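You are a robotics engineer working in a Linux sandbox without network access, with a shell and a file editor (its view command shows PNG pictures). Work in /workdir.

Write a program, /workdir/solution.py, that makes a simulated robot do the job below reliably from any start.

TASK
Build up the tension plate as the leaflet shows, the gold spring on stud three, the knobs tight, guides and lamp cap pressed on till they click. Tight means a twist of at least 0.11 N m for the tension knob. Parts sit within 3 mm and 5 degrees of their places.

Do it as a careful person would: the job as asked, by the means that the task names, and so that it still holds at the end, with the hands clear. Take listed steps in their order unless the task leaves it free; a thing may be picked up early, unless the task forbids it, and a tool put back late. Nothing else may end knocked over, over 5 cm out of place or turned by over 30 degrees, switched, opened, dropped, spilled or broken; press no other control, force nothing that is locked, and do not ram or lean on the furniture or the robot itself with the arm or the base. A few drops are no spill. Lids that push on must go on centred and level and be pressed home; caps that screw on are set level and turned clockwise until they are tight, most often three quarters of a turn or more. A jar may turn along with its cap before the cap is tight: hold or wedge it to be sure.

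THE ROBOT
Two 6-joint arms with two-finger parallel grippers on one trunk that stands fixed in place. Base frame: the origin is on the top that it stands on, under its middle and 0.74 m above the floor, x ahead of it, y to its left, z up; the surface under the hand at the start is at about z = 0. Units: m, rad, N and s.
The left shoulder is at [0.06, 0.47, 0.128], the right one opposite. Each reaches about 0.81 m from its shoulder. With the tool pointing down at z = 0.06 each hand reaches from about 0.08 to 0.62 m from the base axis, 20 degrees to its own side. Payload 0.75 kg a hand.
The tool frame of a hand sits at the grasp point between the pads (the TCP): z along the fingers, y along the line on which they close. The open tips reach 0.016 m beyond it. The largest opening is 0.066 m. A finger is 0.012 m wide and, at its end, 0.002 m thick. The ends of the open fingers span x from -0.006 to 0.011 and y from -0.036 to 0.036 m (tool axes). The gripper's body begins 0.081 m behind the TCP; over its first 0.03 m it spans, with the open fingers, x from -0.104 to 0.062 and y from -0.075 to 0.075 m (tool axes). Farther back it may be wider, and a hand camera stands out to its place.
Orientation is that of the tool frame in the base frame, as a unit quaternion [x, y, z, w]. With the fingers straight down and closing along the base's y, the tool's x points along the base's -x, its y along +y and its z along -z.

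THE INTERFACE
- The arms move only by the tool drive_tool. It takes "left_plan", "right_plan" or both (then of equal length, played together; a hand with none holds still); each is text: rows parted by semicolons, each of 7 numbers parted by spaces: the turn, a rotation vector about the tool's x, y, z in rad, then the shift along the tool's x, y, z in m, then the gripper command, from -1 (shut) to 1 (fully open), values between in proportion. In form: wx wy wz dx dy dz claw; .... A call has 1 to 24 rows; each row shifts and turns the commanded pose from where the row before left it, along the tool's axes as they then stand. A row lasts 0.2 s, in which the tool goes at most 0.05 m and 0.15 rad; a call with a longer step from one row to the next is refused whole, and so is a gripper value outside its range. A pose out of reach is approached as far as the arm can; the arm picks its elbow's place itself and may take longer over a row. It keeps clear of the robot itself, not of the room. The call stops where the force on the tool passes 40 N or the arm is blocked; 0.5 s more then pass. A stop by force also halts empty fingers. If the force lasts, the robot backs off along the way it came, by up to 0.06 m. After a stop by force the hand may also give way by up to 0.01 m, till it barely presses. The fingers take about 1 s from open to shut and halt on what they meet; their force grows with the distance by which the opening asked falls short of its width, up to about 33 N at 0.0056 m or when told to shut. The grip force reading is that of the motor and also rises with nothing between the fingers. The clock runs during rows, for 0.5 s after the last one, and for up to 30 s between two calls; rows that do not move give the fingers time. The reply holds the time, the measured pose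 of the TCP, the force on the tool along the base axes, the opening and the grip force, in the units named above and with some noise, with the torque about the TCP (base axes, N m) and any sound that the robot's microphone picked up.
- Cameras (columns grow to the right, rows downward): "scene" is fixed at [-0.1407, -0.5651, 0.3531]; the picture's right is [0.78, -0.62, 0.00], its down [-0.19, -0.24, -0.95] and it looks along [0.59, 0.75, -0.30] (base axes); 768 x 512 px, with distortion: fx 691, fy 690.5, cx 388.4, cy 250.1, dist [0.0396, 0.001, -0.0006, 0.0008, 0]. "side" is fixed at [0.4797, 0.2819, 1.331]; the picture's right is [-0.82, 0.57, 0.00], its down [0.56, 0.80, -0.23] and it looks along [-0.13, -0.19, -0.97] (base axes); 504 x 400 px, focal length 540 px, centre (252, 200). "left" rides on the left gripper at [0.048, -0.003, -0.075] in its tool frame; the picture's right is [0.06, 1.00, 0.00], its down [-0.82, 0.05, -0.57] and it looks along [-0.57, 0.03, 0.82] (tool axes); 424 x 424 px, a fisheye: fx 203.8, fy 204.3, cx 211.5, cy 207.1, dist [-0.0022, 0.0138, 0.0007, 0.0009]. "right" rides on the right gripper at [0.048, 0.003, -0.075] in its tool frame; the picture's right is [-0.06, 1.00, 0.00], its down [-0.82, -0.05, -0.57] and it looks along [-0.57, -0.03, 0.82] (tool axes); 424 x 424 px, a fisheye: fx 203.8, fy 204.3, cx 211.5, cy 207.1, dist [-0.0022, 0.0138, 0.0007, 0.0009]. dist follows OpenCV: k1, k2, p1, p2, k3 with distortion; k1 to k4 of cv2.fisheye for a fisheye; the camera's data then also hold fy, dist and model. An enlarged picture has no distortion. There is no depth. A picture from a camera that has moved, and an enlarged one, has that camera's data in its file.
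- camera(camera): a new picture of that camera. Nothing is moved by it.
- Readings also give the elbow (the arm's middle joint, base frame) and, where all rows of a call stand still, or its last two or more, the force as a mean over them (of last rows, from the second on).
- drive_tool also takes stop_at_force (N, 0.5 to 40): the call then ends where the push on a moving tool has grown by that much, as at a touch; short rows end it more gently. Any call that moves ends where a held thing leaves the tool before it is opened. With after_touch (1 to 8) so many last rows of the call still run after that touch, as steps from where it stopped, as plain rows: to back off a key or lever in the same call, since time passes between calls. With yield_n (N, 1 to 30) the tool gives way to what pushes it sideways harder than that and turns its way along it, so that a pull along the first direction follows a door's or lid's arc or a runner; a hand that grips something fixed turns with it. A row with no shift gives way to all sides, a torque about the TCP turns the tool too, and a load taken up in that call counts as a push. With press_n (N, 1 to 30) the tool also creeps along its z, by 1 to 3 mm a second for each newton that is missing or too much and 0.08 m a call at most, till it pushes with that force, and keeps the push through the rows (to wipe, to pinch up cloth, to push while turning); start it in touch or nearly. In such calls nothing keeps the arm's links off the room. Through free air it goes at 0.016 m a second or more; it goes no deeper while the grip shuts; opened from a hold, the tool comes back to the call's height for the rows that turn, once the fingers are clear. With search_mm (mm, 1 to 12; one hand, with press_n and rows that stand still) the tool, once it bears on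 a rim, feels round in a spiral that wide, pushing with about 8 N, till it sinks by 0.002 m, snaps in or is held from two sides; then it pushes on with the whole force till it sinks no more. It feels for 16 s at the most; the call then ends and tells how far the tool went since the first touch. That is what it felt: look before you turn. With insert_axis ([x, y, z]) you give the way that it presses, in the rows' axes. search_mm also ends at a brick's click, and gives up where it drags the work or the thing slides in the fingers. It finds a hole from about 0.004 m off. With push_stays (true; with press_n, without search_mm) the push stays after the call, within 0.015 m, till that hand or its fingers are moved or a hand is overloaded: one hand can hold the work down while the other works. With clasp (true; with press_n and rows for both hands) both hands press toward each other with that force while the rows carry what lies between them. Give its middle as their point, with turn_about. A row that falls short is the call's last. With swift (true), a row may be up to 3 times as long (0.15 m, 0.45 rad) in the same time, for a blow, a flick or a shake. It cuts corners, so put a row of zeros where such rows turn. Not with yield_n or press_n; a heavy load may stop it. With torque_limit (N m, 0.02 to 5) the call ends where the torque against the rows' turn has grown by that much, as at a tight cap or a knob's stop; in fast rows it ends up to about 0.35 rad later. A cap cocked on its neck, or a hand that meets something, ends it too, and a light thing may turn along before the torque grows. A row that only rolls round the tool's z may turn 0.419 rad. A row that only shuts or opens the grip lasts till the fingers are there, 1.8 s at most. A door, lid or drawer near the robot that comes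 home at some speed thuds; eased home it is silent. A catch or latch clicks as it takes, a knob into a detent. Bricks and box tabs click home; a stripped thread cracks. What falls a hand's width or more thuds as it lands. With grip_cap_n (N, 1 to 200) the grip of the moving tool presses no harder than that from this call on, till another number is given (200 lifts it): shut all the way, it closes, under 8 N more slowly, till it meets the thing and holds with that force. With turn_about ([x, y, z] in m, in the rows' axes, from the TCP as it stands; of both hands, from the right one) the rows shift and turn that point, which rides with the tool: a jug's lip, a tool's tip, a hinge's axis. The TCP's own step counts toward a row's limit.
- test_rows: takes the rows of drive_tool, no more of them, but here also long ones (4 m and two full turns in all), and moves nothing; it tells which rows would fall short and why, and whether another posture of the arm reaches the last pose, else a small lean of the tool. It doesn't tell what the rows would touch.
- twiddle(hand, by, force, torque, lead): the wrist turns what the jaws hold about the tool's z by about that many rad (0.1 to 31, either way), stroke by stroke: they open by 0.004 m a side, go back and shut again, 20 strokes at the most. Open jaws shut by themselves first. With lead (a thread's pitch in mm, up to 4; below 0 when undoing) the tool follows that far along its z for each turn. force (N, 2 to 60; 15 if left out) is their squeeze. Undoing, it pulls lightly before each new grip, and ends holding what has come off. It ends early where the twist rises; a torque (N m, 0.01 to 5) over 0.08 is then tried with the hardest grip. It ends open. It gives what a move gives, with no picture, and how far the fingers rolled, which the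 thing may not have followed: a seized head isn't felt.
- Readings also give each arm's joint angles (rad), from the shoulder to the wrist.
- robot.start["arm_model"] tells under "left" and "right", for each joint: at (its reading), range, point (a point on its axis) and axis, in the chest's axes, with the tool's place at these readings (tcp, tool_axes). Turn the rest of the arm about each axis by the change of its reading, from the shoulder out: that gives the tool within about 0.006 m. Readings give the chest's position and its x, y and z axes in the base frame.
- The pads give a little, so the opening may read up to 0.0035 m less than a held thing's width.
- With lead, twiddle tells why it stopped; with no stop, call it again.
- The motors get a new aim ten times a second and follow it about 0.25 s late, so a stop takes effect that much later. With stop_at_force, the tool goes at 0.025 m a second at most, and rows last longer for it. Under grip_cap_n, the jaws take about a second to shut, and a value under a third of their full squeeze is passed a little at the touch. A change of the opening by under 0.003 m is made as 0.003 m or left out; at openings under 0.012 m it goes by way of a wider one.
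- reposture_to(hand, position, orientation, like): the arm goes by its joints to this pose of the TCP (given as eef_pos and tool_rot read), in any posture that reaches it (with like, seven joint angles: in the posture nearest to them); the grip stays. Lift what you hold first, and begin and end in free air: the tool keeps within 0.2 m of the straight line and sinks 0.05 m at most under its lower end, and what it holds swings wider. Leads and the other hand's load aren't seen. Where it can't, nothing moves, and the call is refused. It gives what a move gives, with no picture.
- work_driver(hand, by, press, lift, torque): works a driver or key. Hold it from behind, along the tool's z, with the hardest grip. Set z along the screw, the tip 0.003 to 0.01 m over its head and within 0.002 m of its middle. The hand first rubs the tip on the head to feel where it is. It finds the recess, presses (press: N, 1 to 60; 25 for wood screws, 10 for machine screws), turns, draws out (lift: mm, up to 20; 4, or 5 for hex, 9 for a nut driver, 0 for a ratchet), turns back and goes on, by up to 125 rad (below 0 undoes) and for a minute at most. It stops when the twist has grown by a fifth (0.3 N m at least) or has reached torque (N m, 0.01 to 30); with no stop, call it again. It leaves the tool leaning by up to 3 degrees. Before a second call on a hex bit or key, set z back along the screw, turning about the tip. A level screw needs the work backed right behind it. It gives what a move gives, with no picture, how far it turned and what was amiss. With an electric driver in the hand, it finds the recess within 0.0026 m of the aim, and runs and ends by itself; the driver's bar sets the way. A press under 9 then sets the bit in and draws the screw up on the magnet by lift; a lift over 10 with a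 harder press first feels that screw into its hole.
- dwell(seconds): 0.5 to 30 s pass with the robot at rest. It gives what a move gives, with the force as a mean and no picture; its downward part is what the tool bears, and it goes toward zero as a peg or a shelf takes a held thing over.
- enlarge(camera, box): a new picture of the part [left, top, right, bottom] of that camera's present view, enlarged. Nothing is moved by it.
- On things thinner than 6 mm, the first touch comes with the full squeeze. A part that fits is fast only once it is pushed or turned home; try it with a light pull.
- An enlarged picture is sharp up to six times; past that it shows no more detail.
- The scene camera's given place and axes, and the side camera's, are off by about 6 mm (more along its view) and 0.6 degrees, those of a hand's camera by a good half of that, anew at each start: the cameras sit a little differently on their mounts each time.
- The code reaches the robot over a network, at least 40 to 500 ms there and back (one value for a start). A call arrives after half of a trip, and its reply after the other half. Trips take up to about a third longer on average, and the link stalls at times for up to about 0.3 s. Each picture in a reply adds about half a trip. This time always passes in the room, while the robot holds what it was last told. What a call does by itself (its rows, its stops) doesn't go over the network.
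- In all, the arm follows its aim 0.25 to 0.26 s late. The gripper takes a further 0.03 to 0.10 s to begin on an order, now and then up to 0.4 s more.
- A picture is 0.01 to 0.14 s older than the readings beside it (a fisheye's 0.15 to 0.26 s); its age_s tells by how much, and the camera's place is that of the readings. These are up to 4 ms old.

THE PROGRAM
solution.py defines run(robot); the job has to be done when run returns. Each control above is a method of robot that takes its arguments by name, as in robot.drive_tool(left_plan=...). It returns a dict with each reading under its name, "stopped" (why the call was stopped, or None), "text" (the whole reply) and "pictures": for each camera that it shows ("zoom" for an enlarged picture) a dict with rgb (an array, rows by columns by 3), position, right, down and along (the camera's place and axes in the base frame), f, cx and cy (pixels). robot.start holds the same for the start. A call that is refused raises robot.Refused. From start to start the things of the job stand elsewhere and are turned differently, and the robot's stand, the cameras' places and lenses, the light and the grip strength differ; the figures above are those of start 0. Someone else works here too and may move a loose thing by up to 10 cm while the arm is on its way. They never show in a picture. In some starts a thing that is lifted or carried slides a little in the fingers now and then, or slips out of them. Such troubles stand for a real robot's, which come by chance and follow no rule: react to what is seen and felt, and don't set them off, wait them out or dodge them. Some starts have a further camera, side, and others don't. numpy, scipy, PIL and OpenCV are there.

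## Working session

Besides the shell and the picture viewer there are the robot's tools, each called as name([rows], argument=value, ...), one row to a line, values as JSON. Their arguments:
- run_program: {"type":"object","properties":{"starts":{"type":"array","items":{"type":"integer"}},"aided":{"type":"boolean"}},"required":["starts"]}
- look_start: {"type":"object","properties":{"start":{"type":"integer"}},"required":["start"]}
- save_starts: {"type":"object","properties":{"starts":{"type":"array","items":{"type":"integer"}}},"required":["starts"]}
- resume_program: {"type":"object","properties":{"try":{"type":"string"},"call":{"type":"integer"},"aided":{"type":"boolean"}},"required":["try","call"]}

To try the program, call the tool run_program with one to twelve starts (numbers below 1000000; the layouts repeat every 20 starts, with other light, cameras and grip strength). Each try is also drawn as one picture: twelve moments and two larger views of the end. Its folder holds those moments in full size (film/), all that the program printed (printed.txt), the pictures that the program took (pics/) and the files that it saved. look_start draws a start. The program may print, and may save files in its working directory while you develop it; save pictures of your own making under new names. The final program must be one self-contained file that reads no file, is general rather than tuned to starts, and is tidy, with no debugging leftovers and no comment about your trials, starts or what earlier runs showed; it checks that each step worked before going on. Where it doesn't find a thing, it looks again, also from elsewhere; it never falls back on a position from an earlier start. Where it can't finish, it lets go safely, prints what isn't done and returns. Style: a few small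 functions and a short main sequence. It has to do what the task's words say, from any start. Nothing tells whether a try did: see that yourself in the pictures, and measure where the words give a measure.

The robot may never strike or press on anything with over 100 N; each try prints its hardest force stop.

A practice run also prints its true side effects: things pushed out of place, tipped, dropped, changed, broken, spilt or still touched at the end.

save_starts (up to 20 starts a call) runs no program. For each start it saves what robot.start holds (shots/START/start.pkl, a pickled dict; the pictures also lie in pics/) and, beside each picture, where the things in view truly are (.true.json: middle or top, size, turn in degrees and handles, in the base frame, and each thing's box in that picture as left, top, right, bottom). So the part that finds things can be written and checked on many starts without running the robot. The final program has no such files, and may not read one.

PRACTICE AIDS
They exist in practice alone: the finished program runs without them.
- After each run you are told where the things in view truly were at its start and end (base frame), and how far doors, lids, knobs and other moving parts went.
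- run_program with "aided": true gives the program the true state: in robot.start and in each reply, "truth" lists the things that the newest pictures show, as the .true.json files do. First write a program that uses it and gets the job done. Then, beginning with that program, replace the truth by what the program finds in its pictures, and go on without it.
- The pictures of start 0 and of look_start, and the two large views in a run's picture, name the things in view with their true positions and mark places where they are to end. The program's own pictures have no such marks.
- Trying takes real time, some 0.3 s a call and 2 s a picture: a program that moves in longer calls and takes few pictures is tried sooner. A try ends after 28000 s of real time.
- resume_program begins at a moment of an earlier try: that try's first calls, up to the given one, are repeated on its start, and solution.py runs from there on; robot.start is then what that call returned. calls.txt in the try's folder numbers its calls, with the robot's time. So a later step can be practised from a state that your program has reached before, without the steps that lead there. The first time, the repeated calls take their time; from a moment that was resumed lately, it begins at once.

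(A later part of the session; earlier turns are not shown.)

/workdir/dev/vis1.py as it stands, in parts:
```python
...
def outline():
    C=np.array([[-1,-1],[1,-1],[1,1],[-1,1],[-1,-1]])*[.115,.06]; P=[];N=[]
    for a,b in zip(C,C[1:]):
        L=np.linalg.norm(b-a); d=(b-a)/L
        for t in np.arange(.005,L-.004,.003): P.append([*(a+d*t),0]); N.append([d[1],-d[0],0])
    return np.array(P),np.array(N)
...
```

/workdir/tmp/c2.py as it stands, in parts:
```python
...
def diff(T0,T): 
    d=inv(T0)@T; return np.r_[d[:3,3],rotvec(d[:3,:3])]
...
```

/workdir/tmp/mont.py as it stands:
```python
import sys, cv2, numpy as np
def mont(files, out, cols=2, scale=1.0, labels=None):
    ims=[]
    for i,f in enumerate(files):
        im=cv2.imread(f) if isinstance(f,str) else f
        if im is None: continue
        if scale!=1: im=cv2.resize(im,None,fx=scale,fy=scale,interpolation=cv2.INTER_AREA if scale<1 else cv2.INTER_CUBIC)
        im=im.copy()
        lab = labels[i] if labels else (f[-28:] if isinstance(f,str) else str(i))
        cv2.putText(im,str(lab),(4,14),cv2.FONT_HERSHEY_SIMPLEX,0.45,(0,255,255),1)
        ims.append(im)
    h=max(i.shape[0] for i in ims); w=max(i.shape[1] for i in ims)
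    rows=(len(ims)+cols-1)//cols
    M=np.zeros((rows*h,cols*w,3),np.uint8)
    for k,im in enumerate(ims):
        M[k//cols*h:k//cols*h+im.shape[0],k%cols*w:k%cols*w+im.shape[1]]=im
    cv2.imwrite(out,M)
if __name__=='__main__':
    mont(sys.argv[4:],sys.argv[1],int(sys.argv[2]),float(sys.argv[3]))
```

```bash
cd /workdir && cat > dev/a_geom.py <<'E'
import cv2
import numpy as np
from scipy.spatial.transform import Rotation

UP = np.array([0., 0., 1.])
DOWN = np.diag([-1., 1., -1.])      # tool axes with the fingers straight down
GRIP = np.array([.0034, 0., .016])  # middle of the fingertips in the tool frame


# ---------------------------------------------------------------- geometry

def frame(R=None, p=(0, 0, 0)):
    T = np.eye(4)
    if R is not None:
        T[:3, :3] = R
    T[:3, 3] = p
    return T


def rot(v):
    return cv2.Rodrigues(np.asarray(v, float))[0]


def rotvec(R):
    return Rotation.from_matrix(R).as_rotvec()


def inv(T):
    return frame(T[:3, :3].T, -T[:3, :3].T @ T[:3, 3])


def carry(T, points):
    return np.asarray(points) @ T[:3, :3].T + T[:3, 3]


def nudge(T, x):
    """T shifted by x[:3] and turned by x[3:] in its own axes."""
    return T @ frame(rot(x[3:6]), x[:3])


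def gap(A, B):
    """The nudge that takes A to B."""
    D = inv(A) @ B
    return np.r_[D[:3, 3], rotvec(D[:3, :3])]


def raised(T, height):
    return frame(p=UP * height) @ T


def turned(T, v, about):
    """T turned by the base-frame rotation vector v about a base-frame point."""
    R = rot(v)
    return frame(R, about - R @ about) @ T


def unit(v):
    return v / (np.linalg.norm(v, axis=-1, keepdims=True) + 1e-12)


def angle(a, b):
    return np.arctan2(np.linalg.norm(np.cross(a, b)), np.dot(a, b))


def flat_distance(a, b):
    return np.linalg.norm((np.asarray(a) - b)[..., :2], axis=-1)


def hanging(p, yaw=0., pitch=0.):
    """Tool pose with the fingers down at p."""
    return frame(rot(UP * yaw) @ DOWN @ rot([0, pitch, 0]), p)


def solve(residual, x, steps=4):
    """Gauss-Newton on a vector of residuals; returns x and its information matrix."""
    for _ in range(steps):
        r = residual(x)
        J = np.array([(residual(x + 1e-6 * e) - r) / 1e-6 for e in np.eye(len(x))]).T
        x = x - np.linalg.solve(J.T @ J, J.T @ r)
    return x, J.T @ J


E
cat > dev/b_arm.py <<'E'
# ---------------------------------------------------------------- pictures

class View:
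    """One picture of a hand camera, with the joint readings it was taken at."""

    def __init__(self, arm, picture):
        self.arm, self.lens = arm, picture
        self.rgb = cv2.GaussianBlur(picture['rgb'].astype(np.float32), (0, 0), .6)
        self.read = arm.ik(camera_pose(picture) @ inv(arm.given_mount), arm.read)

    @property
    def tool(self):
        return self.arm.fk(self.read + self.arm.offset)

    @property
    def eye(self):
        return self.tool @ self.arm.mount

    def sample(self, uv, image=None):
        image = self.rgb if image is None else image
        at = np.asarray(uv, np.float32).reshape(-1, uv.shape[-2], 2)
        out = cv2.remap(image, at[..., 0], at[..., 1], cv2.INTER_CUBIC, borderMode=cv2.BORDER_REPLICATE)
        return out.reshape(uv.shape[:-1] + image.shape[2:])

    def shows(self, P):
        uv = project(self.lens, P)
        size = np.array(self.rgb.shape[1::-1])
        return np.all((uv > 4) & (uv < size - 5), axis=-1) & (unit(P)[..., 2] > .5)

    def plan(self, T, xs, ys):
        """The picture spread on the xy plane of the base-frame pose T, and where it is valid."""
        X, Y = np.meshgrid(xs, ys)
        P = carry(inv(self.eye) @ T, np.dstack([X, Y, 0 * X]))
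        return self.sample(project(self.lens, P)), self.shows(P)


def camera_pose(picture):
    axes = np.array([picture['right'], picture['down'], picture['along']]).T
    return frame(Rotation.from_matrix(axes).as_matrix(), picture['position'])


def project(lens, P):
    """Pixels of camera-frame points."""
    centre = [lens['cx'], lens['cy']]
    if lens.get('model') != 'fisheye':
        return P[..., :2] / np.maximum(P[..., 2:], 1e-6) * lens['f'] + centre
    r = np.linalg.norm(P[..., :2], axis=-1, keepdims=True) + 1e-12
    t = np.arctan2(r, P[..., 2:])
    t = t * (1 + sum(k * t ** (2 * i + 2) for i, k in enumerate(lens['dist'])))
    return P[..., :2] / r * t * [lens['f'], lens['fy']] + centre


# ---------------------------------------------------------------- arms

JOINTS = [0, 1, 3, 4, 5, 6]
SLACK = np.array([4, 10, 5, 4, 3, 5]) * 1e-3  # how far friction lets each joint trail its command
STRETCH = .599                                 # longest distance from shoulder to wrist
HAND = .2                                      # from wrist to TCP
SAFE = .125                                    # TCP height at which a held part clears the work


class Arm:
    """An arm, moved in true poses: its readings corrected by the calibrated joint offsets."""

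    def __init__(self, robot, side):
        self.robot, self.side, self.sign = robot, side, 1 if side == 'left' else -1
        model, chest = robot.start['arm_model'][side], np.array(robot.start['chest position'])
        self.home = np.array(model['at'])[JOINTS]
        self.points = np.array(model['point'])[JOINTS] + chest
        self.axes = unit(np.array(model['axis'])[JOINTS])
        self.limits = np.array(model['range'])[JOINTS]
        axes = Rotation.from_matrix(np.array(model['tool_axes']).T).as_matrix()
        self.home_tool = frame(axes, model['tcp'] + chest)
        self.shoulder = self.points[1]
        self.lens = robot.start['pictures'][side]
        self.given_mount = self.mount = inv(self.home_tool) @ camera_pose(self.lens)
        self.offset, self.lead, self.claw = np.zeros(6), np.zeros(6), 1.
        self.note(robot.start)

    def fk(self, q, jacobian=False):
        T, axes, points = np.eye(4), [], []
        for axis, point, turn in zip(self.axes, self.points, q - self.home):
            axes.append(T[:3, :3] @ axis)
            points.append(carry(T, point))
            R = rot(axis * turn)
            T = T @ frame(R, point - R @ point)
        T = T @ self.home_tool
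        if not jacobian:
            return T
        return T, np.vstack([np.cross(axes, T[:3, 3] - points).T, np.transpose(axes)])

    def ik(self, T, q):
        for _ in range(60):
            F, J = self.fk(q, True)
            miss = np.r_[T[:3, 3] - F[:3, 3], rotvec(T[:3, :3] @ F[:3, :3].T)]
            if np.abs(miss).max() < 1e-6:
                break
            step = np.linalg.solve(J.T @ J + 1e-7 * np.eye(6), J.T @ miss)
            q = q + step * min(1, .3 / np.abs(step).max())
        return q

    def wrist(self, T):
        return T[:3, 3] - HAND * T[:3, 2] - self.shoulder

    def leaned(self, T):
        """T, leaned about the fingertips just so far that the arm reaches it."""
        tips = carry(T, GRIP)
        for _ in range(200):
            if np.linalg.norm(self.wrist(T)) <= STRETCH:
                break
            T = turned(T, .004 * unit(np.cross(T[:3, 2], tips - self.shoulder)), tips)
        return T

    def posture(self, T):
        """The elbow-up joint angles for T, or None if it is out of reach."""
        w = self.wrist(T)
        if np.linalg.norm(w) > STRETCH + 1e-4:
            return None
        q = np.array([np.arctan2(w[1], w[0]) * self.axes[0][2], .3, 1.3, 0, 1.4, 0])
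        F, J = self.fk(q, True)
        x = F[:3, :3].T @ T[:3, 0]
        q[5] = np.arctan2(x[1], x[0]) * np.sign(J[3:, 5] @ F[:3, 2])
        q = self.ik(T, q)
        q[5] = (q[5] + np.pi) % (2 * np.pi) - np.pi
        read = q - self.offset
        inside = np.all((read > self.limits[:, 0] + .08) & (read < self.limits[:, 1] - .08))
        return q if inside and q[4] > .25 and np.abs(gap(self.fk(q), T)).max() < 1e-4 else None

    def note(self, reply):
        self.reply = reply
        T = frame(Rotation.from_quat(self.reading('tool_rot')).as_matrix(), self.reading('eef_pos'))
        self.read = self.ik(T, np.array(self.reading('joint angles'))[JOINTS])

    def reading(self, name):
        return self.reply[f'{self.side}_{name}']

    @property
    def q(self):
        return self.read + self.offset

    @property
    def pose(self):
        return self.fk(self.q)

    def drive(self, rows, hold=0, **options):
        """Play rows of (turn, shift) and then stand still for `hold` rows."""
        rows = list(rows) + [np.zeros(6)] * hold
        plan = ';'.join(' '.join(f'{x:.4f}' for x in (*row, self.claw)) for row in rows)
        self.note(self.robot.drive_tool(**{f'{self.side}_plan': plan}, **options))
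        return self.reply['stopped']

    def follow(self, path, **options):
        """Go through a list of postures, leading each joint by its friction."""
        for first in range(0, len(path), 22):
            command, last, lead, rows = self.fk(self.read + self.lead), self.read, self.lead.copy(), []
            for q in path[first:first + 22]:
                q = q - self.offset
                lead += np.clip(4 * np.abs(q - last) / SLACK, 0, 1) * (.9 * SLACK * np.sign(q - last) - lead)
                step, last = np.round(gap(command, self.fk(q + lead)), 4), q
                command = nudge(command, step)
                rows.append(np.roll(step, 3))
            stopped = self.drive(rows, hold=2 * (first + 22 >= len(path)), **options)
            self.lead = np.clip(last + lead - self.read, -SLACK, SLACK) * (not stopped)
            if stopped:
                return stopped

    def line(self, start, goal, step):
        """Postures that take the TCP straight from one posture to another."""
        a, b = self.fk(start)[:3, 3], self.fk(goal)[:3, 3]
        turn = np.abs(goal - start)
        n = int(max(np.linalg.norm(b - a) / step, turn.sum() / .17, turn.max() / .09)) + 1
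        path = []
        for t in np.arange(1, n) / n:
            q = start + (goal - start) * t
            path.append(self.ik(self.leaned(frame(self.fk(q)[:3, :3], a + (b - a) * t)), q))
        return path + [goal]

    def move(self, *poses, step=.03, **options):
        """Go through the poses on straight lines."""
        path = [self.q]
        for T in poses:
            q = self.posture(self.leaned(T))
            if q is None:
                raise Trouble('a pose is out of reach')
            path += self.line(path[-1], q, step)
        return self.follow(path[1:], **options)

    def travel(self, T, height=SAFE):
        """Go to T by way of a height that clears everything on the bench."""
        here = self.pose
        corners = [raised(P, height - P[2, 3]) for P in (here, T) if P[2, 3] < height - .005]
        stopped = self.move(*corners, T)
        if stopped:
            raise Trouble(f'the {self.side} arm was stopped: {stopped}')

    def shift(self, by, rows=1, hold=1, **options):
        """Move the TCP by a small base-frame vector without any commanded turn."""
        _, true = self.fk(self.q, True)
        T, read = self.fk(self.read, True)
        turn = np.linalg.solve(np.vstack([true[:3], read[3:]]), np.r_[by, 0, 0, 0])
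        step = T[:3, :3].T @ read[:3] @ turn
        aim = self.read + self.lead + turn
        steps = np.diff(np.round(np.outer(np.arange(rows + 1) / rows, step), 4), axis=0)
        stopped = self.drive([np.r_[0, 0, 0, s] for s in steps], hold, **options)
        self.lead = np.clip(aim - self.read, -SLACK, SLACK) * (not stopped)
        return stopped

    def set_jaws(self, opening, force=200):
        self.claw = float(np.clip(opening / .033 - 1, -1, 1))
        self.drive([], hold=7, grip_cap_n=force)
        return self.reading('opening')

    def park(self):
        self.travel(hanging([.3, .45 * self.sign, .26]))

    def look(self, points=None, margin=6):
        """A picture: the whole view, or enlarged on these base-frame points."""
        if points is None:
            return View(self, self.robot.camera(camera=self.side)['pictures'][self.side])
        uv = project(self.lens, carry(inv(self.pose @ self.mount), points))
        middle, half = (uv.min(0) + uv.max(0)) / 2, max(np.ptp(uv, axis=0).max() / 2 + margin, 30)
        box = np.clip([*(middle - half), *(middle + half)], 0, 424)
        return View(self, self.robot.enlarge(camera=self.side, box=box.tolist())['pictures']['zoom'])


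class Trouble(Exception):
    """A step did not go as planned."""


E
cat > dev/c_fit.py <<'E'
# ---------------------------------------------------------------- fitting shapes to pictures

def edge_normals(view, T, points, tangents):
    uv = project(view.lens, carry(T, points))
    along = unit(project(view.lens, carry(T, points + 1e-5 * tangents)) - uv)
    return uv, np.c_[-along[:, 1], along[:, 0]]


def fit_edges(view, T, edges, strength, spread, windows):
    """Refine the camera-frame pose T of a shape on the edges seen near its outline.

    edges(T, window) gives outline points and tangents, strength(inner, outer) rates a colour step,
    and spread is how far T may be off. Returns the pose, its information matrix and, for each outline
    point, whether an edge lies on it."""
    start, x, spread = T, np.zeros(6), np.asarray(spread)
    for window in windows:
        points, tangents = edges(T, window)
        uv, normals = edge_normals(view, T, points, tangents)
        s = np.arange(-window - 2, window + 2.01, .5)
        colours = view.sample(uv[:, None] + s[None, :, None] * normals[:, None])
        rating = strength(colours[:, :-4], colours[:, 4:])
        best = np.clip((rating * (1 - .3 * (s[2:-2] / window) ** 2)).argmax(1), 1, len(s) - 6)
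        a, m, c = (rating[np.arange(len(best)), best + k] for k in (-1, 0, 1))
        reach = s[best + 2] + .25 * np.clip((a - c) / np.minimum(a - 2 * m + c, -1e-6), -2, 2)
        found = (m > 1) & (m >= .9 * np.maximum(a, c)) & view.shows(carry(T, points))
        seen = uv + normals * reach[:, None]

        def miss(x):
            return ((project(view.lens, carry(nudge(start, x), points)) - seen) * normals).sum(1)

        for scale in (window / 2, window / 4, window / 6, window / 6):
            weight = found / np.sqrt(1 + (miss(x) / scale) ** 2) / (window / 3)
            x, information = solve(lambda x: np.r_[miss(x) * weight, x / spread], x, 1)
        T = nudge(start, x)
    return T, information, found & (np.abs(miss(x)) < windows[-1] / 3)


def finger_edges(opening):
    """The end and the far edge of both pads, in the tool frame."""
    points, tangents, t = [], [], np.linspace(.15, .85, 14)[:, None]
    for side in (-1, 1):
        y = side * (opening / 2 - .0001)
        corners = np.array([[.0083, y, .016], [-.0015, y, .016], [-.0049, y + side * .0009, .006]])
        for a, b in zip(corners, corners[1:]):
            points.append(a + (b - a) * t)
            tangents.append(np.tile(side * (b - a), (len(t), 1)))
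    return np.vstack(points), unit(np.vstack(tangents))


def finger_step(inner, outer):
    return np.log((outer.max(-1) + 10) / (inner.max(-1) + 10)) / .15


def measure_mount(arm):
    """Find where the hand's camera truly sits from the fingertips it sees."""
    points, tangents = finger_edges(arm.reading('opening'))
    view, T = arm.look(carry(arm.pose, points), 20), inv(arm.given_mount)
    normals = 4 * edge_normals(view, T, points, tangents)[1]
    shifts = np.mgrid[-10:11, -10:11, -14:15:2].reshape(3, -1).T * .001
    uv = project(view.lens, carry(T, points) + shifts[:, None])
    score = np.clip(finger_step(view.sample(uv - normals), view.sample(uv + normals)), 0, 5).mean(1)
    T = frame(p=shifts[score.argmax()]) @ T
    T, _, on = fit_edges(view, T, lambda *_: (points, tangents), finger_step,
                         [.005] * 3 + [1e-5] * 3, (6, 4, 2, 2))
    if on.reshape(4, -1).mean(1).min() > .6:
        arm.mount = inv(T)
        return True
    return False


# ---------------------------------------------------------------- the plate

PLATE_TOP, PLATE_HALF, PLATE_WALL = .030, np.array([.115, .06]), .022
STUDS = np.array([[-.078, .018, 0], [-.012, .018, 0], [.054, .018, 0]])
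HOLES = np.array([[-.078, -.036, 0], [-.012, -.036, 0], [.054, -.036, 0]])
LAMP = np.array([.096, -.032, 0])
STUD_HEIGHT = .042


def plate_outline():
    corners = np.array([[-1, -1, 0], [1, -1, 0], [1, 1, 0], [-1, 1, 0], [-1, -1, 0]]) * [*PLATE_HALF, 0]
    points, tangents = [], []
    for a, b in zip(corners, corners[1:]):
        steps = np.arange(.005, np.linalg.norm(b - a) - .004, .003)[:, None]
        points.append(a + unit(b - a) * steps)
        tangents.append(np.tile(unit(b - a), (len(steps), 1)))
    return np.vstack(points), np.vstack(tangents)


RIM, RIM_ALONG = plate_outline()


def plate_step(inner, outer):
    pale = (inner[..., 2] > .66 * inner[..., 0]) & (inner[..., 2] > 60)
    return (inner[..., 2] - outer[..., 2]) / 8 * (pale & (outer.max(-1) > .3 * inner.max(-1)))


def search_plate(view, centre, span, yaws):
    """The best score and place for a pale rectangle of the plate's size on darker wood."""
    grid = np.arange(-span - .15, span + .15, .003)
    rgb, valid = view.plan(frame(p=[*centre[:2], PLATE_TOP]), grid, grid)
    pale = np.clip((rgb[..., 2] / (rgb[..., 0] + 1) - .7) / .08, -1, 1) * (valid & (rgb.max(2) > 55))
    X, Y = np.meshgrid(*[np.arange(-47, 48) * .003] * 2)
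    best = (-1, 0, 0, 0)
    for yaw in yaws:
        out = np.maximum(np.abs(X * np.cos(yaw) + Y * np.sin(yaw)) - PLATE_HALF[0],
                         np.abs(Y * np.cos(yaw) - X * np.sin(yaw)) - PLATE_HALF[1])
        inner, outer = (out < 0) * (1 + 2. * (out > -.012)), (out > 0) & (out < .014)
        pattern = (.6 * inner / inner.sum() - .4 * outer / outer.sum()).astype(np.float32)
        _, score, _, (i, j) = cv2.minMaxLoc(cv2.matchTemplate(pale.astype(np.float32), pattern, cv2.TM_CCORR))
        best = max(best, (score, centre[0] + grid[i + 47], centre[1] + grid[j + 47], yaw))
    return best[0], frame(rot(UP * best[3]), [best[1], best[2], PLATE_TOP])


def fit_plate(view, plate, spread, windows=(12, 12, 8, 5, 3, 2, 1.5, 1.5)):
    """The plate's camera-frame pose, its information matrix and the share of each side that was seen."""
    T, information, on = fit_edges(view, inv(view.eye) @ plate, lambda *_: (RIM, RIM_ALONG),
                                   plate_step, spread, windows)
    sides = [on[RIM_ALONG @ d > .5].mean() for d in ([1, 0, 0], [0, 1, 0], [-1, 0, 0], [0, -1, 0])]
    return T, information, np.array(sides)


def right_way_round(view, T):
    """T or its half turn, whichever has the dark holes and lamp stub where they belong."""
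    marks = np.vstack([HOLES, LAMP, LAMP + UP * .005])
    options = [T, T @ frame(rot(UP * np.pi))]
    return min(options, key=lambda T: view.sample(project(view.lens, carry(T, marks))).mean())


E
cat > dev/d_calib.py <<'E'
# ---------------------------------------------------------------- calibration

BODY = np.array([[x, y, z] for x, y in [(-.104, -.03), (-.104, .03), (.062, -.03), (.062, .03), (-.03, -.075),
                                        (-.03, .075), (.03, -.075), (.03, .075)] for z in (-.081, -.14)])
STATIONS = [(.27, .45), (.41, .45), (.41, .26), (.27, .26), (.27, .07), (.39, .08)]


def room_around(T):
    """How far the gripper's body stays from the leaflet, the trunk and the things on the bench."""
    P = carry(T, BODY)
    return min((.53 + .25 * P[:, 2] - P[:, 0]).min(), flat_distance(P, 0).min() - .06, P[:, 2].min() - .09)


def sweep(arm):
    """Pictures of this arm's half of the bench."""
    views = []
    for x, y in STATIONS:
        arm.travel(hanging([x, y * arm.sign, .21], pitch=-.2))
        views.append(arm.look())
    return views


def viewpoints(arm, plate):
    """Postures from which the arm's camera sees the whole plate past its fingers."""
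    rng, found = np.random.default_rng(0), []
    while len(found) < 60:
        lean = np.r_[rng.normal(0, .35, 2), 0]
        p = plate[:3, 3] * [1, 1, 0] + rng.uniform([-.2, -.3, .14], [.1, .3, .26])
        T = turned(hanging(p, rng.uniform(-np.pi, np.pi)), lean, p)
        P = carry(inv(T @ arm.mount) @ plate, RIM[::8])
        u, v = (project(arm.lens, P) - [arm.lens['cx'], arm.lens['cy']]).T
        clear = (np.hypot(u, v) < 185) & ((v < -42) | (np.abs(u) < 45))
        if clear.mean() > .9 and np.linalg.norm(lean) < .7 and P[:, 2].mean() < .33 and room_around(T) > .035:
            q = arm.posture(T)
            if q is not None and np.linalg.norm(arm.wrist(T)) < .59:
                found.append(q)
    return found


class Calibration:
    """Joint offsets and camera mounts of both arms and the plate's pose, fitted to views of the plate."""
    ARM = np.array([.05] * 6 + [.0004, .0004, .001] + [.007] * 3)
    SPREAD = np.r_[ARM, ARM, .05, .05, .002, .01, .01, .3]

    def __init__(self, arms, plate):
        self.arms, self.first_plate, self.plate = arms, plate, plate
        self.mounts = [arm.mount for arm in arms]
        self.x, self.information, self.sights = np.zeros(30), np.diag(self.SPREAD ** -2.), []

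    def parts(self, x, arm):
        k = self.arms.index(arm)
        mount = nudge(frame(p=GRIP), x[12 * k + 6:12 * k + 12]) @ frame(p=-GRIP) @ self.mounts[k]
        return x[12 * k:12 * k + 6], mount, nudge(self.first_plate, x[24:])

    def predict(self, x, arm, read):
        offset, mount, plate = self.parts(x, arm)
        return inv(arm.fk(read + offset) @ mount) @ plate

    def doubt(self, arm, read):
        """Covariance of the plate's pose as this arm would see it."""
        T = self.predict(self.x, arm, read)
        J = np.array([gap(T, self.predict(self.x + 1e-6 * e, arm, read)) / 1e-6 for e in np.eye(30)]).T
        return J @ np.linalg.solve(self.information, J.T)

    def misses(self, x):
        return [weight @ gap(T, self.predict(x, arm, read)) for arm, read, T, weight in self.sights]

    def add(self, view):
        """Take in a view if it shows all four sides of the plate."""
        yaw = np.arctan2(self.plate[1, 0], self.plate[0, 0])
        _, guess = search_plate(view, self.plate[:3, 3], .06, yaw + np.arange(-.2, .21, .04))
        for start in (self.plate, guess):
            T, information, sides = fit_plate(view, start, [.02, .02, .01, .07, .07, .1])
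            if sides.min() > .4 and sides.mean() > .7:
                break
        else:
            return False
        noise = .2 * np.linalg.inv(information) + np.diag([.0002] * 3 + [.001] * 3) ** 2
        self.sights.append((view.arm, view.read, T, np.linalg.cholesky(np.linalg.inv(noise)).T))
        trust = np.ones(len(self.sights))
        for _ in range(3):
            self.x, self.information = solve(
                lambda x: np.r_[(np.array(self.misses(x)) * trust[:, None]).ravel(), x / self.SPREAD], self.x, 1)
            trust = 1 / np.sqrt(1 + np.square(self.misses(self.x)).sum(1) / 30)
        for arm in self.arms:
            arm.offset, arm.mount, self.plate = self.parts(self.x, arm)
        return True

    def extend(self, arm, count=8):
        """Look at the plate from the postures in which the arm is known least."""
        options, noise = viewpoints(arm, self.plate), np.diag([.0003] * 3 + [.002] * 3) ** 2
        while count and options:
            gain = [np.linalg.slogdet(self.doubt(arm, q - arm.offset) + noise)[1] for q in options]
            arm.travel(arm.fk(options.pop(int(np.argmax(gain)))))
            count -= self.add(arm.look(carry(self.plate, RIM), 25))
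        if count:
            raise Trouble('the plate could not be seen well enough to calibrate')


def find_plate(views):
    """The plate's pose from the view that shows it best, or None."""
    found = [(*search_plate(v, [.33, .05], .36, np.arange(0, np.pi, .06)), v) for v in views]
    for score, plate, view in sorted(found, key=lambda f: -f[0]):
        T, _, sides = fit_plate(view, plate, [.02, .02, .01, .07, .07, .1])
        if score > .35 and sides.min() > .3:
            P = view.eye @ right_way_round(view, T)
            return frame(rot(UP * np.arctan2(P[1, 0], P[0, 0])), [P[0, 3], P[1, 3], PLATE_TOP])


E
cat > dev/x_dbg.py <<'E'


# ---- development only
import pickle, time, os
np.set_printoptions(precision=2, suppress=True, linewidth=200)
class Counting:
    def __init__(s, robot): s._r = robot; s.start = robot.start; s.Refused = robot.Refused; s.n = 0; s.log = []
    def __getattr__(s, name):
        if name.startswith('_'): raise AttributeError(name)
        f = getattr(s._r, name)
        def call(**kw):
            r = f(**kw); s.n += 1
            s.log.append((s.n, name, kw, {k: v for k, v in r.items() if k != 'pictures'}))
            return r
        return call
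    def __getstate__(s): return {'n': s.n, 'start': s.start, 'log': []}
    def __setstate__(s, d): s.__dict__.update(d)
def _vget(s):
    d = dict(s.__dict__); d.pop('rgb'); return d
def _vset(s, d):
    s.__dict__.update(d); s.rgb = cv2.GaussianBlur(s.lens['rgb'].astype(np.float32), (0, 0), .6)
View.__getstate__ = _vget; View.__setstate__ = _vset
class _P(pickle.Pickler):
    def persistent_id(s, o):
        if isinstance(o, type) and o.__name__ in ('View', 'Arm', 'Calibration', 'Counting', 'Job', 'Kind', 'Thing'): return o.__name__
class _U(pickle.Unpickler):
    def persistent_load(s, n): return globals()[n]
def save(o, f):
    with open(f, 'wb') as h: _P(h).dump(o)
def load(f):
    with open(f, 'rb') as h: return _U(h).load()
E
cat > dev/exp4.py <<'E'
def run(robot):
    robot=Counting(robot); t0=time.process_time()
    arms=[Arm(robot,'left'),Arm(robot,'right')]; D=dict(arms=arms,views=[],close=[])
    try:
        for a in arms: a.park()
        for a in arms[::-1]:
            D['views']+=sweep(a); print('mount',measure_mount(a),gap(a.given_mount,a.mount)[:3]*1e3)
            if a is arms[1]: a.park()
        plate=find_plate(D['views']); print(plate,time.process_time()-t0)
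        cal=D['cal']=Calibration(arms,plate)
        for a in arms:
            cal.extend(a); a.park()
            print(np.degrees(a.offset),cal.x[6:12]*1e3,cal.x[18:24]*1e3,cal.plate[:3,3]*1e3,np.degrees(rotvec(cal.plate[:3,:3])),np.linalg.norm(cal.misses(cal.x),axis=1),time.process_time()-t0)
        save(D,f'state{robot.n}.pkl')
        T=robot.start['truth']; print([t for t in T if t['name']=='tension plate'])
        pl=[t for t in T if t['name']=='tension plate'][0]
        off=cal.plate[:3,3]-pl['centre']; off[2]=0
        for a in arms:
            for t in T:
                p=np.array(t['centre'])+off
                if t is pl or min(arms,key=lambda a:flat_distance(p,a.shoulder)) is not a: continue
                a.travel(hanging([p[0],p[1],t['foot_top_z'][0]+.05],np.random.uniform(-1,1)*(p[0]<.45)),.09)
                box=p+np.array([[x,y,0] for x in(-.025,.025) for y in(-.025,.025)])
                D['close'].append((t,p,a.look(box)))
            a.park()
    finally:
        save(D,'data.pkl'); pickle.dump(robot.log,open('log.pkl','wb'))
E
cat > build.sh <<'E'
#!/bin/bash
cat dev/[a-h]_*.py dev/x_dbg.py "$@" > solution.py && python3 -m py_compile solution.py
E
chmod +x build.sh; ./build.sh dev/exp4.py; cat > tmp/lib.py <<'E'
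import sys,glob; sys.path+=['/workdir/tmp']
for _f in sorted(glob.glob('/workdir/dev/[a-h]_*.py'))+['/workdir/dev/x_dbg.py']: exec(compile(open(_f).read(),_f,'exec'))
from mont import mont
def bgr(v): return v.lens['rgb'][...,::-1].copy()
def dots(im,uv,c,r=1):
    for u in np.clip(uv,-999,1999): cv2.circle(im,(int(round(u[0]*8)),int(round(u[1]*8))),int(r*8),c,-1,cv2.LINE_AA,3)
E
cat > tmp/t1.py <<'E'
exec(open('tmp/lib.py').read())
for S in (1,2,6,13):
    L=pickle.load(open(f'runs/008_start{S}/log.pkl','rb'))
    class R: start=L[0]['r']
    arms={s:Arm(R,s) for s in('left','right')}; views=[]
    for e in L[1:]:
        if e.get('kind')!='pic': continue
        a=arms[e['side']]; a.note(e['r'])
        if e['tag']=='survey': views.append(View(a,e['pic']))
        if e['tag']=='finger open' and e['pic']['f']<500:
            a.look=lambda *_:View(a,e['pic']); print(measure_mount(a),gap(a.given_mount,a.mount)[:3]*1e3)
    t=time.time(); P=find_plate(views); print(P[:3,3],np.degrees(rotvec(P[:3,:3])),[t for t in R.start['truth'] if t['name']=='tension plate'][0]['yaw'],time.time()-t)
    for a in arms.values():
        t=time.time(); print(len(viewpoints(a,P)),time.time()-t)
E
python3 tmp/t1.py
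```

```text
True [-0.13 -1.29  3.59]
True [0.73 1.77 7.61]
[0.37 0.17 0.03] [  -0.    -0.  -170.8] -176.0 1.3138165473937988
60 0.45099306106567383
60 2.111414909362793
True [ 2.47 -0.04 -1.72]
True [-0.68 -0.07 -5.46]
[0.33 0.03 0.03] [  0.     0.   -88.62] -87.0 1.2598109245300293
60 0.5052907466888428
60 0.5177617073059082
True [ 3.73  0.98 -0.58]
False [0. 0. 0.]
[0.37 0.14 0.03] [  0.     0.   110.19] 112.0 1.281881332397461
60 0.450303316116333
60 1.2801539897918701
True [-0.65 -1.36 -0.01]
True [-0.6   0.95  5.26]
[0.31 0.05 0.03] [  0.     0.   -85.86] -91.0 1.2945730686187744
60 0.4760129451751709
60 0.7621431350708008
```

run_program(starts=[0,8,19], aided=true)

```text
start 0: the program ran to its end; ended at 310 s after 116 calls; force stops 0; side effects: none; picture: runs/013_start0/film.png
truly, at the start (base frame, m): tension plate middle [0.388, 0.13, 0.039], turned -6.0 degrees; felt washer middle [0.273, 0.394, 0.027], turned 0.0 degrees; tension disc middle [0.343, 0.395, 0.029], turned 0.0 degrees; spring seat middle [0.413, 0.395, 0.029], turned 0.0 degrees; spring middle [0.346, -0.199, 0.03], turned 0.0 degrees; felt washer middle [0.273, 0.332, 0.027], turned 0.0 degrees; tension disc middle [0.343, 0.333, 0.029], turned 0.0 degrees; spring seat middle [0.413, 0.333, 0.029], turned 0.0 degrees; spring middle [0.346, -0.075, 0.03], turned 0.0 degrees; felt washer middle [0.274, 0.27, 0.027], turned 0.0 degrees; tension disc middle [0.344, 0.271, 0.029], turned 0.0 degrees; spring seat middle [0.414, 0.271, 0.029], turned 0.0 degrees; spring middle [0.346, -0.137, 0.03], turned 0.0 degrees; tension knob middle [0.416, -0.075, 0.031], turned 0.0 degrees; thread guide middle [0.199, -0.057, 0.013], turned -2.0 degrees; tension knob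 middle [0.416, -0.137, 0.031], turned 0.0 degrees
truly, at the end (base frame, m): tension plate middle [0.388, 0.13, 0.039], turned -6.0 degrees; felt washer middle [0.273, 0.394, 0.027], turned 0.0 degrees; tension disc middle [0.343, 0.395, 0.029], turned 0.0 degrees; spring seat middle [0.413, 0.395, 0.029], turned 0.0 degrees; spring middle [0.346, -0.199, 0.03], turned 0.0 degrees; felt washer middle [0.273, 0.332, 0.027], turned 0.0 degrees; tension disc middle [0.343, 0.333, 0.029], turned 0.0 degrees; spring seat middle [0.413, 0.333, 0.029], turned 0.0 degrees; spring middle [0.346, -0.075, 0.03], turned 0.0 degrees; felt washer middle [0.274, 0.27, 0.027], turned 0.0 degrees; tension disc middle [0.344, 0.271, 0.029], turned 0.0 degrees; spring seat middle [0.414, 0.271, 0.029], turned 0.0 degrees; spring middle [0.346, -0.137, 0.03], turned 0.0 degrees; tension knob middle [0.416, -0.075, 0.031], turned 0.0 degrees; thread guide middle [0.199, -0.057, 0.013], turned -2.0 degrees; tension knob middle [0.416, -0.137, 0.031], turned 0.0 degrees
mount True [-3.27  0.59  1.44]
mount True [ 0.89 -0.43 -6.54]
[[ 0.99  0.14  0.    0.39]
 [-0.14  0.99  0.    0.13]
 [ 0.    0.    1.    0.03]
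 [ 0.    0.    0.    1.  ]] 1.9461390779999999
[ 0.14 -0.33 -0.12 -0.81  0.74  1.95] [ 0.17 -0.07  0.31  1.78 -1.3  -0.61] [0. 0. 0. 0. 0. 0.] [388.41 131.47  32.07] [-0.   -0.4  -5.85] [3.24 0.9  3.37 1.88 6.23 2.06 3.01 5.48] 6.813961525
[-0.24  0.03 -0.28  1.66 -1.47 -0.15] [ 0.22 -0.1   0.28  1.55 -1.65 -0.58] [ 0.74 -0.37 -0.16 -6.12  1.43  0.32] [390.27 133.44  30.68] [ 0.06 -0.12 -5.49] [2.15 2.07 6.98 2.43 6.28 2.75 3.78 6.21 1.72 3.63 3.58 2.89 2.46 2.61 2.69 4.89] 13.094477294
[{'name': 'tension plate', 'centre': [0.388, 0.13, 0.039], 'size': [0.23, 0.12, 0.066], 'yaw': -6.0, 'tilt': 0, 'foot_top_z': [0.006, 0.072]}]

start 8: the program ran to its end; ended at 296 s after 114 calls; force stops 0; side effects: none; picture: runs/013_start8/film.png
truly, at the start (base frame, m): tension plate middle [0.378, 0.013, 0.039], turned 72.0 degrees; felt washer middle [0.279, 0.316, 0.027], turned 0.0 degrees; tension disc middle [0.349, 0.316, 0.029], turned 0.0 degrees; spring seat middle [0.419, 0.317, 0.029], turned 0.0 degrees; spring middle [0.351, -0.278, 0.03], turned 0.0 degrees; felt washer middle [0.279, 0.254, 0.027], turned 0.0 degrees; tension disc middle [0.349, 0.254, 0.029], turned 0.0 degrees; spring seat middle [0.419, 0.255, 0.029], turned 0.0 degrees; spring middle [0.351, -0.154, 0.03], turned 0.0 degrees; felt washer middle [0.279, 0.192, 0.027], turned 0.0 degrees; tension disc middle [0.349, 0.192, 0.029], turned 0.0 degrees; spring seat middle [0.419, 0.193, 0.029], turned 0.0 degrees; spring middle [0.351, -0.216, 0.03], turned 0.0 degrees; tension knob middle [0.421, -0.153, 0.031], turned 0.0 degrees; thread guide middle [0.239, -0.342, 0.006], turned -78.0 degrees; tension knob middle [0.421, -0.215, 0.031], turned 0.0 degrees
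truly, at the end (base frame, m): tension plate middle [0.378, 0.013, 0.039], turned 72.0 degrees; felt washer middle [0.279, 0.316, 0.027], turned 0.0 degrees; tension disc middle [0.349, 0.316, 0.029], turned 0.0 degrees; spring seat middle [0.419, 0.317, 0.029], turned 0.0 degrees; spring middle [0.351, -0.278, 0.03], turned 0.0 degrees; felt washer middle [0.279, 0.254, 0.027], turned 0.0 degrees; tension disc middle [0.349, 0.254, 0.029], turned 0.0 degrees; spring seat middle [0.419, 0.255, 0.029], turned 0.0 degrees; spring middle [0.351, -0.154, 0.03], turned 0.0 degrees; felt washer middle [0.279, 0.192, 0.027], turned 0.0 degrees; tension disc middle [0.349, 0.192, 0.029], turned 0.0 degrees; spring seat middle [0.419, 0.193, 0.029], turned 0.0 degrees; spring middle [0.351, -0.216, 0.03], turned 0.0 degrees; tension knob middle [0.421, -0.153, 0.031], turned 0.0 degrees; thread guide middle [0.239, -0.342, 0.006], turned -78.0 degrees; tension knob middle [0.421, -0.215, 0.031], turned 0.0 degrees
mount True [ 1.17 -1.1   7.24]
mount True [ 0.12  1.74 -0.06]
[[ 0.34 -0.94  0.    0.39]
 [ 0.94  0.34  0.    0.02]
 [ 0.    0.    1.    0.03]
 [ 0.    0.    0.    1.  ]] 1.924743415
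[-0.8  -0.19  0.28  5.32 -0.57  1.27] [-0.28  0.4  -0.1  -4.5   3.55 -0.84] [0. 0. 0. 0. 0. 0.] [372.26   4.73  26.95] [ 0.19  0.01 71.47] [3.1  2.61 1.67 2.74 3.43 3.73 3.1  2.4 ] 6.902443284
[ 0.07  0.11 -0.03  0.02 -1.35  1.97] [-0.38  0.3  -1.07 -5.04  4.01 -0.7 ] [-0.12 -0.14 -1.56 -3.23  3.73  0.82] [382.23  13.06  30.02] [-0.02 -0.04 72.6 ] [5.83 2.35 5.72 2.46 7.07 6.06 2.74 2.4  3.28 4.06 4.41 2.75 2.87 1.55 1.48 2.15] 11.965107654
[{'name': 'tension plate', 'centre': [0.378, 0.013, 0.039], 'size': [0.23, 0.12, 0.066], 'yaw': 72.0, 'tilt': 0, 'foot_top_z': [0.006, 0.072]}]

start 19: the program crashed; ended at 277 s after 98 calls; force stops 0; side effects: none; picture: runs/013_start19/film.png
truly, at the start (base frame, m): tension plate middle [0.367, 0.161, 0.039], turned -174.0 degrees; felt washer middle [0.289, 0.509, 0.027], turned 0.0 degrees; tension disc middle [0.359, 0.508, 0.029], turned 0.0 degrees; spring seat middle [0.429, 0.508, 0.029], turned 0.0 degrees; spring middle [0.358, -0.086, 0.03], turned 0.0 degrees; felt washer middle [0.289, 0.447, 0.027], turned 0.0 degrees; tension disc middle [0.359, 0.446, 0.029], turned 0.0 degrees; spring seat middle [0.429, 0.446, 0.029], turned 0.0 degrees; spring middle [0.358, 0.038, 0.03], turned 0.0 degrees; felt washer middle [0.289, 0.385, 0.027], turned 0.0 degrees; tension disc middle [0.359, 0.384, 0.029], turned 0.0 degrees; spring seat middle [0.429, 0.384, 0.029], turned 0.0 degrees; spring middle [0.358, -0.024, 0.03], turned 0.0 degrees; tension knob middle [0.428, 0.038, 0.031], turned 0.0 degrees; thread guide middle [0.515, 0.219, 0.013], turned 44.0 degrees; tension knob middle [0.428, -0.024, 0.031], turned 0.0 degrees
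truly, at the end (base frame, m): tension plate middle [0.387, 0.056, 0.039], turned 174.0 degrees; felt washer middle [0.287, 0.49, 0.027], turned 0.0 degrees; tension disc middle [0.357, 0.492, 0.029], turned 0.0 degrees; spring seat middle [0.427, 0.491, 0.029], turned 0.0 degrees; spring middle [0.345, -0.151, 0.03], turned -7.0 degrees; felt washer middle [0.287, 0.428, 0.027], turned 0.0 degrees; tension disc middle [0.357, 0.43, 0.029], turned 0.0 degrees; spring seat middle [0.427, 0.429, 0.029], turned 0.0 degrees; spring middle [0.358, -0.028, 0.03], turned -6.0 degrees; felt washer middle [0.287, 0.366, 0.027], turned 0.0 degrees; tension disc middle [0.357, 0.368, 0.029], turned 0.0 degrees; spring seat middle [0.427, 0.367, 0.029], turned 0.0 degrees; spring middle [0.352, -0.089, 0.03], turned -6.0 degrees; tension knob middle [0.427, -0.03, 0.031], turned -5.0 degrees; thread guide middle [0.51, 0.207, 0.013], turned 133.0 degrees; tension knob middle [0.422, -0.092, 0.031], turned -5.0 degrees
mount True [2.84 1.26 8.68]
mount True [ 1.13  5.52 12.2 ]
[[-1.    0.05  0.    0.37]
 [-0.05 -1.    0.    0.18]
 [ 0.    0.    1.    0.03]
 [ 0.    0.    0.    1.  ]] 1.948837391
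[-0.25 -0.24 -0.26  2.65 -2.12  2.11] [ 0.26  0.15  0.03 -3.2  -5.76 -0.87] [0. 0. 0. 0. 0. 0.] [372.34 156.39  31.75] [   0.39   -0.22 -174.56] [3.98 0.86 1.42 1.86 2.39 2.43 3.16 0.69] 6.799361229
[-1.41  0.06  0.09  2.67 -1.13 -7.18] [ 0.32  0.21 -0.28 -2.85 -6.51 -0.92] [ 0.14  0.23 -1.92 -1.97 -1.4  -2.69] [374.69 159.54  30.38] [  -0.05   -0.02 -174.15] [4.41 2.91 3.95 2.05 6.77 4.2  3.79 1.86 3.59 4.85 4.87 3.95 8.87 3.78 3.86 9.83] 13.812580552
[{'name': 'tension plate', 'centre': [0.367, 0.161, 0.039], 'size': [0.23, 0.12, 0.066], 'yaw': -174.0, 'tilt': 0, 'foot_top_z': [0.006, 0.072]}]
Traceback (most recent call last):
  File "solution.py", line 602, in run
    a.travel(hanging([p[0],p[1],t['foot_top_z'][0]+.05],np.random.uniform(-1,1)*(p[0]<.45)),.09)
    ~~~~~~~~^^^^^^^^^^^^^^^^^^^^^^^^^^^^^^^^^^^^^^^^^^^^^^^^^^^^^^^^^^^^^^^^^^^^^^^^^^^^^^^^^^^^
  File "solution.py", line 274, in travel
    stopped = self.move(*corners, T)
  File "solution.py", line 268, in move
    return self.follow(path[1:], **options)
           ~~~~~~~~~~~^^^^^^^^^^^^^^^^^^^^^
  File "solution.py", line 244, in follow
    stopped = self.drive(rows, hold=2 * (first + 22 >= len(path)), **options)
  File "solution.py", line 231, in drive
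    self.note(self.robot.drive_tool(**{f'{self.side}_plan': plan}, **options))
              ~~~~~~~~~~~~~~~~~~~~~^^^^^^^^^^^^^^^^^^^^^^^^^^^^^^^^^^^^^^^^^^
  File "solution.py", line 561, in call
    r = f(**kw); s.n += 1
Refused: row 1 steps farther than a row can; nothing moved
```

View /workdir/runs/013_start19/film.png

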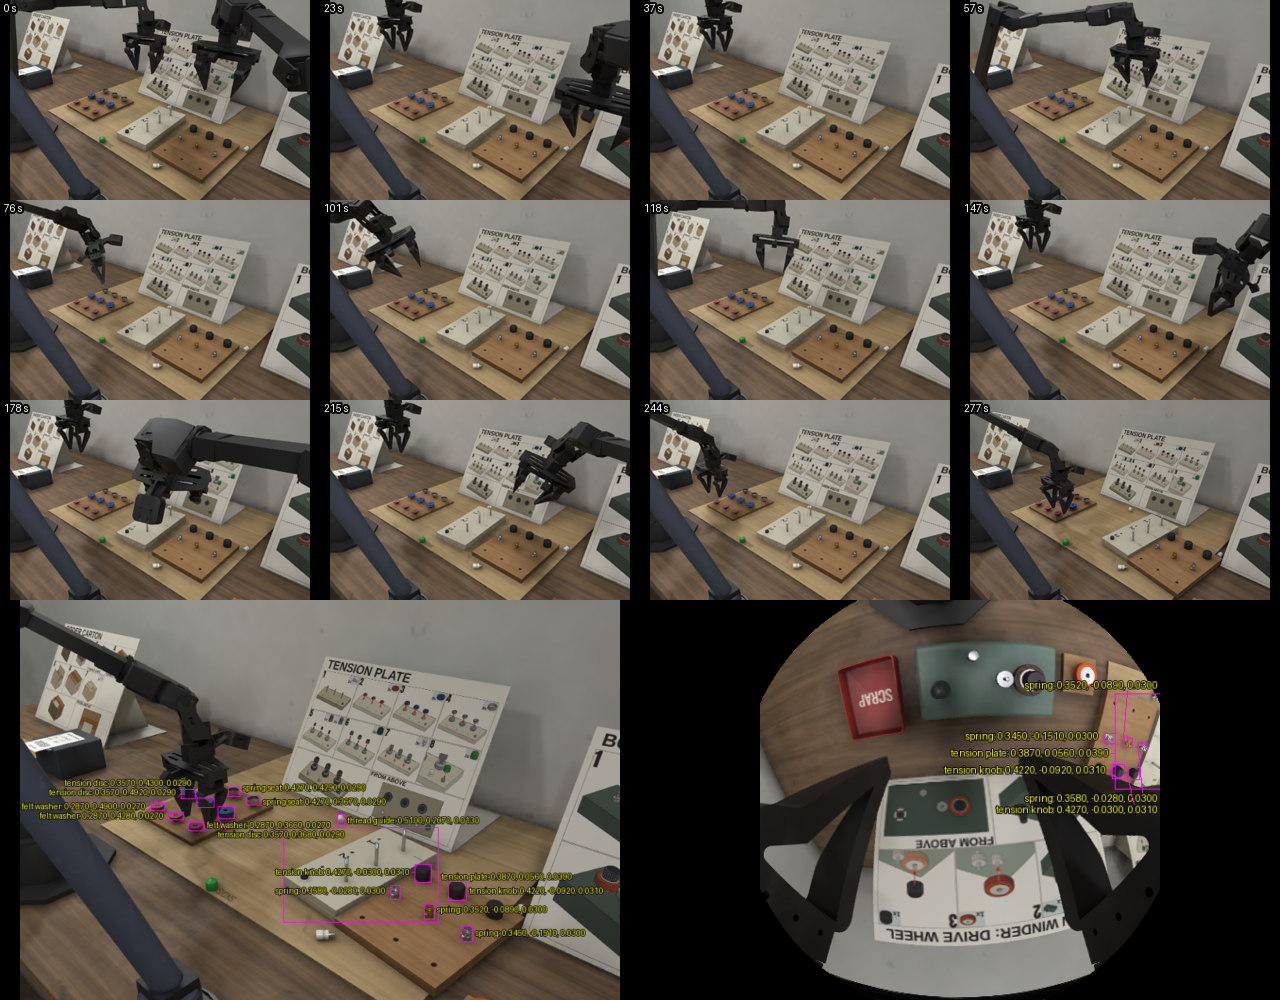

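```bash
cd /workdir && python3 - <<'E'
import pickle,numpy as np
L=pickle.load(open('runs/013_start19/log.pkl','rb'))
for n,name,kw,r in L[66:]:
    if name=='drive_tool':
        s='left' if 'left_plan' in kw else 'right'
        print(n,s[0],kw[s+'_plan'].count(';')+1,r['t'],r[s+'_eef_pos'],np.round(r[s+'_joint angles'],2),r[s+'_ft_force'],r['stopped'],r['text'][:100].replace('\n','|') if 'short' in r['text'] or 'sound' in r['text'] else '')
print(L[-1][3]['text'][:1500])
E
```

```text
67 r 19 190.1 [0.3287, -0.1138, 0.202] [0.7  0.13 0.   1.59 0.54 1.23 1.68] [1.9, 2.2, 0.6] None 
69 r 22 196.3 [0.2471, 0.0677, 0.2347] [ 1.36  0.61  0.    0.7  -0.37  1.54  1.23] [-1.1, -5.0, -1.8] None 
70 r 3 197.7 [0.2434, 0.0758, 0.2371] [ 1.38  0.65  0.    0.65 -0.41  1.55  1.19] [-0.6, -5.1, -2.5] None 
72 r 22 203.9 [0.2524, -0.0135, 0.2028] [ 1.2   0.16  0.    1.52 -0.07  0.99 -0.26] [1.3, 3.1, 0.4] None 
73 r 19 208.5 [0.2547, -0.0871, 0.1839] [ 1.04 -0.11  0.    1.98  0.21  0.65 -1.4 ] [0.5, 1.0, 1.0] None 
75 r 22 214.9 [0.3647, -0.0434, 0.1963] [0.79 0.31 0.   1.37 0.48 1.11 0.09] [-2.3, -2.2, -0.2] None 
76 r 12 218.1 [0.4148, -0.0209, 0.2045] [0.72 0.57 0.   0.94 0.58 1.36 0.85] [-3.4, -3.1, -1.3] None 
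78 r 22 224.5 [0.3123, 0.0669, 0.1882] [ 1.14  0.65  0.    0.78 -0.03  1.37 -1.08] [-1.2, -2.3, -0.3] None 
79 r 18 228.9 [0.2288, 0.133, 0.1691] [ 1.43  0.74  0.    0.76 -0.46  1.25 -2.53] [-0.5, -4.7, 0.1] None 
81 r 22 235.0 [0.2711, -0.1728, 0.2155] [ 1.12 -0.06  0.    1.72 -0.3   1.39 -0.69] [0.7, 2.3, 0.9] None 
82 r 22 240.2 [0.2931, -0.4544, 0.2558] [ 0.09 -0.39  0.    1.87 -0.03  1.7   0.2 ] [-1.0, 0.8, -1.5] None 
83 l 13 243.7 [0.2844, 0.509, 0.0747] [-0.14 -0.26  0.    2.39 -0.04  1.05 -0.12] [0.1, 0.1, 1.1] None 
85 l 16 248.2 [0.3549, 0.509, 0.0719] [-0.1  -0.02  0.    2.15 -0.05  1.06 -1.14] [0.3, -0.3, 1.3] None 
87 l 8 251.2 [0.4247, 0.5075, 0.069] [-0.08  0.18  0.    1.88 -0.04  1.12 -1.08] [1.1, -0.2, 0.8] None 
89 l 17 255.9 [0.2883, 0.4522, 0.075] [ 0.11 -0.25  0.    2.38 -0.04  1.06 -0.2 ] [0.3, -0.4, 0.3] None 
91 l 18 260.9 [0.3565, 0.4482, 0.0721] [ 0.09 -0.03  0.    2.15 -0.04  1.06  0.99] [0.9, -0.3, 0.5] None 
93 l 12 264.5 [0.4255, 0.45, 0.0705] [ 0.08  0.18  0.    1.89 -0.05  1.13  0.29] [0.6, -0.8, 1.3] None 
95 l 24 270.6 [0.3993, 0.081, 0.0858] [ 0.89  0.66  0.    1.06 -0.08  1.48  1.15] [-3.6, 24.8, 26.5] None 
97 l 22 276.3 [0.2833, 0.3486, 0.0635] [ 0.5  -0.15  0.    2.32 -0.    1.    0.37] [2.1, -2.1, -0.6] None 
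t: 276.3
left_eef_pos: [0.2833, 0.3486, 0.0635]
left_tool_rot: [0.065, 0.998, 0.009, -0.016]
left_ft_force: [2.1, -2.1, -0.6]
left_moment: [0.04, 0.02, -0.02]
left_opening: 0.066
left_grasp_force: 0.0
left_joint angles: [0.499, -0.147, 0.0, 2.321, -0.002, 1.005, 0.37]
left_elbow: [0.0732, 0.4631, 0.434]
right_eef_pos: [0.2947, -0.455, 0.2576]
right_tool_rot: [0.059, 0.998, -0.018, -0.011]
right_ft_force: [0.0, -0.5, -0.2]
right_moment: [-0.02, 0.04, 0.03]
right_opening: 0.066
right_grasp_force: 0.1
right_joint angles: [0.089, -0.386, 0.0, 1.861, -0.031, 1.696, 0.204]
right_elbow: [0.002, -0.475, 0.4278]
left joints allow a turn about the tool's z of: [3.316, -2.618]
chest position: [-0.0, 0.0, 0.128]
chest axes: [[1.0, 0.0, 0.0], [0.0, 1.0, 0.0], [0.0, 0.0, 1.0]]
```

```bash
cd /workdir && python3 - <<'E'
s=open('dev/b_arm.py').read()
s=s.replace("""                step, last = np.round(gap(command, self.fk(q + lead)), 4), q
""","""                step, last = gap(command, self.fk(q + lead)), q
                step = np.round(step / max(1, np.linalg.norm(step[:3]) / .049, np.linalg.norm(step[3:]) / .148), 4)
""")
open('dev/b_arm.py','w').write(s)
E
cat > tmp/t2.py <<'E'
exec(open('tmp/lib.py').read())
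ims=[]
for S in (0,8):
    D=load(f'runs/013_start{S}/data.pkl')
    for t,p,v in D['close']: ims.append(bgr(v))
mont(ims,'tmp/a.png',8,.45)
D=load(f'runs/013_start0/data.pkl')
mont([bgr(v) for v in D['views']],'tmp/b.png',4,.8)
E
python3 tmp/t2.py
```

```text
(no output)
```

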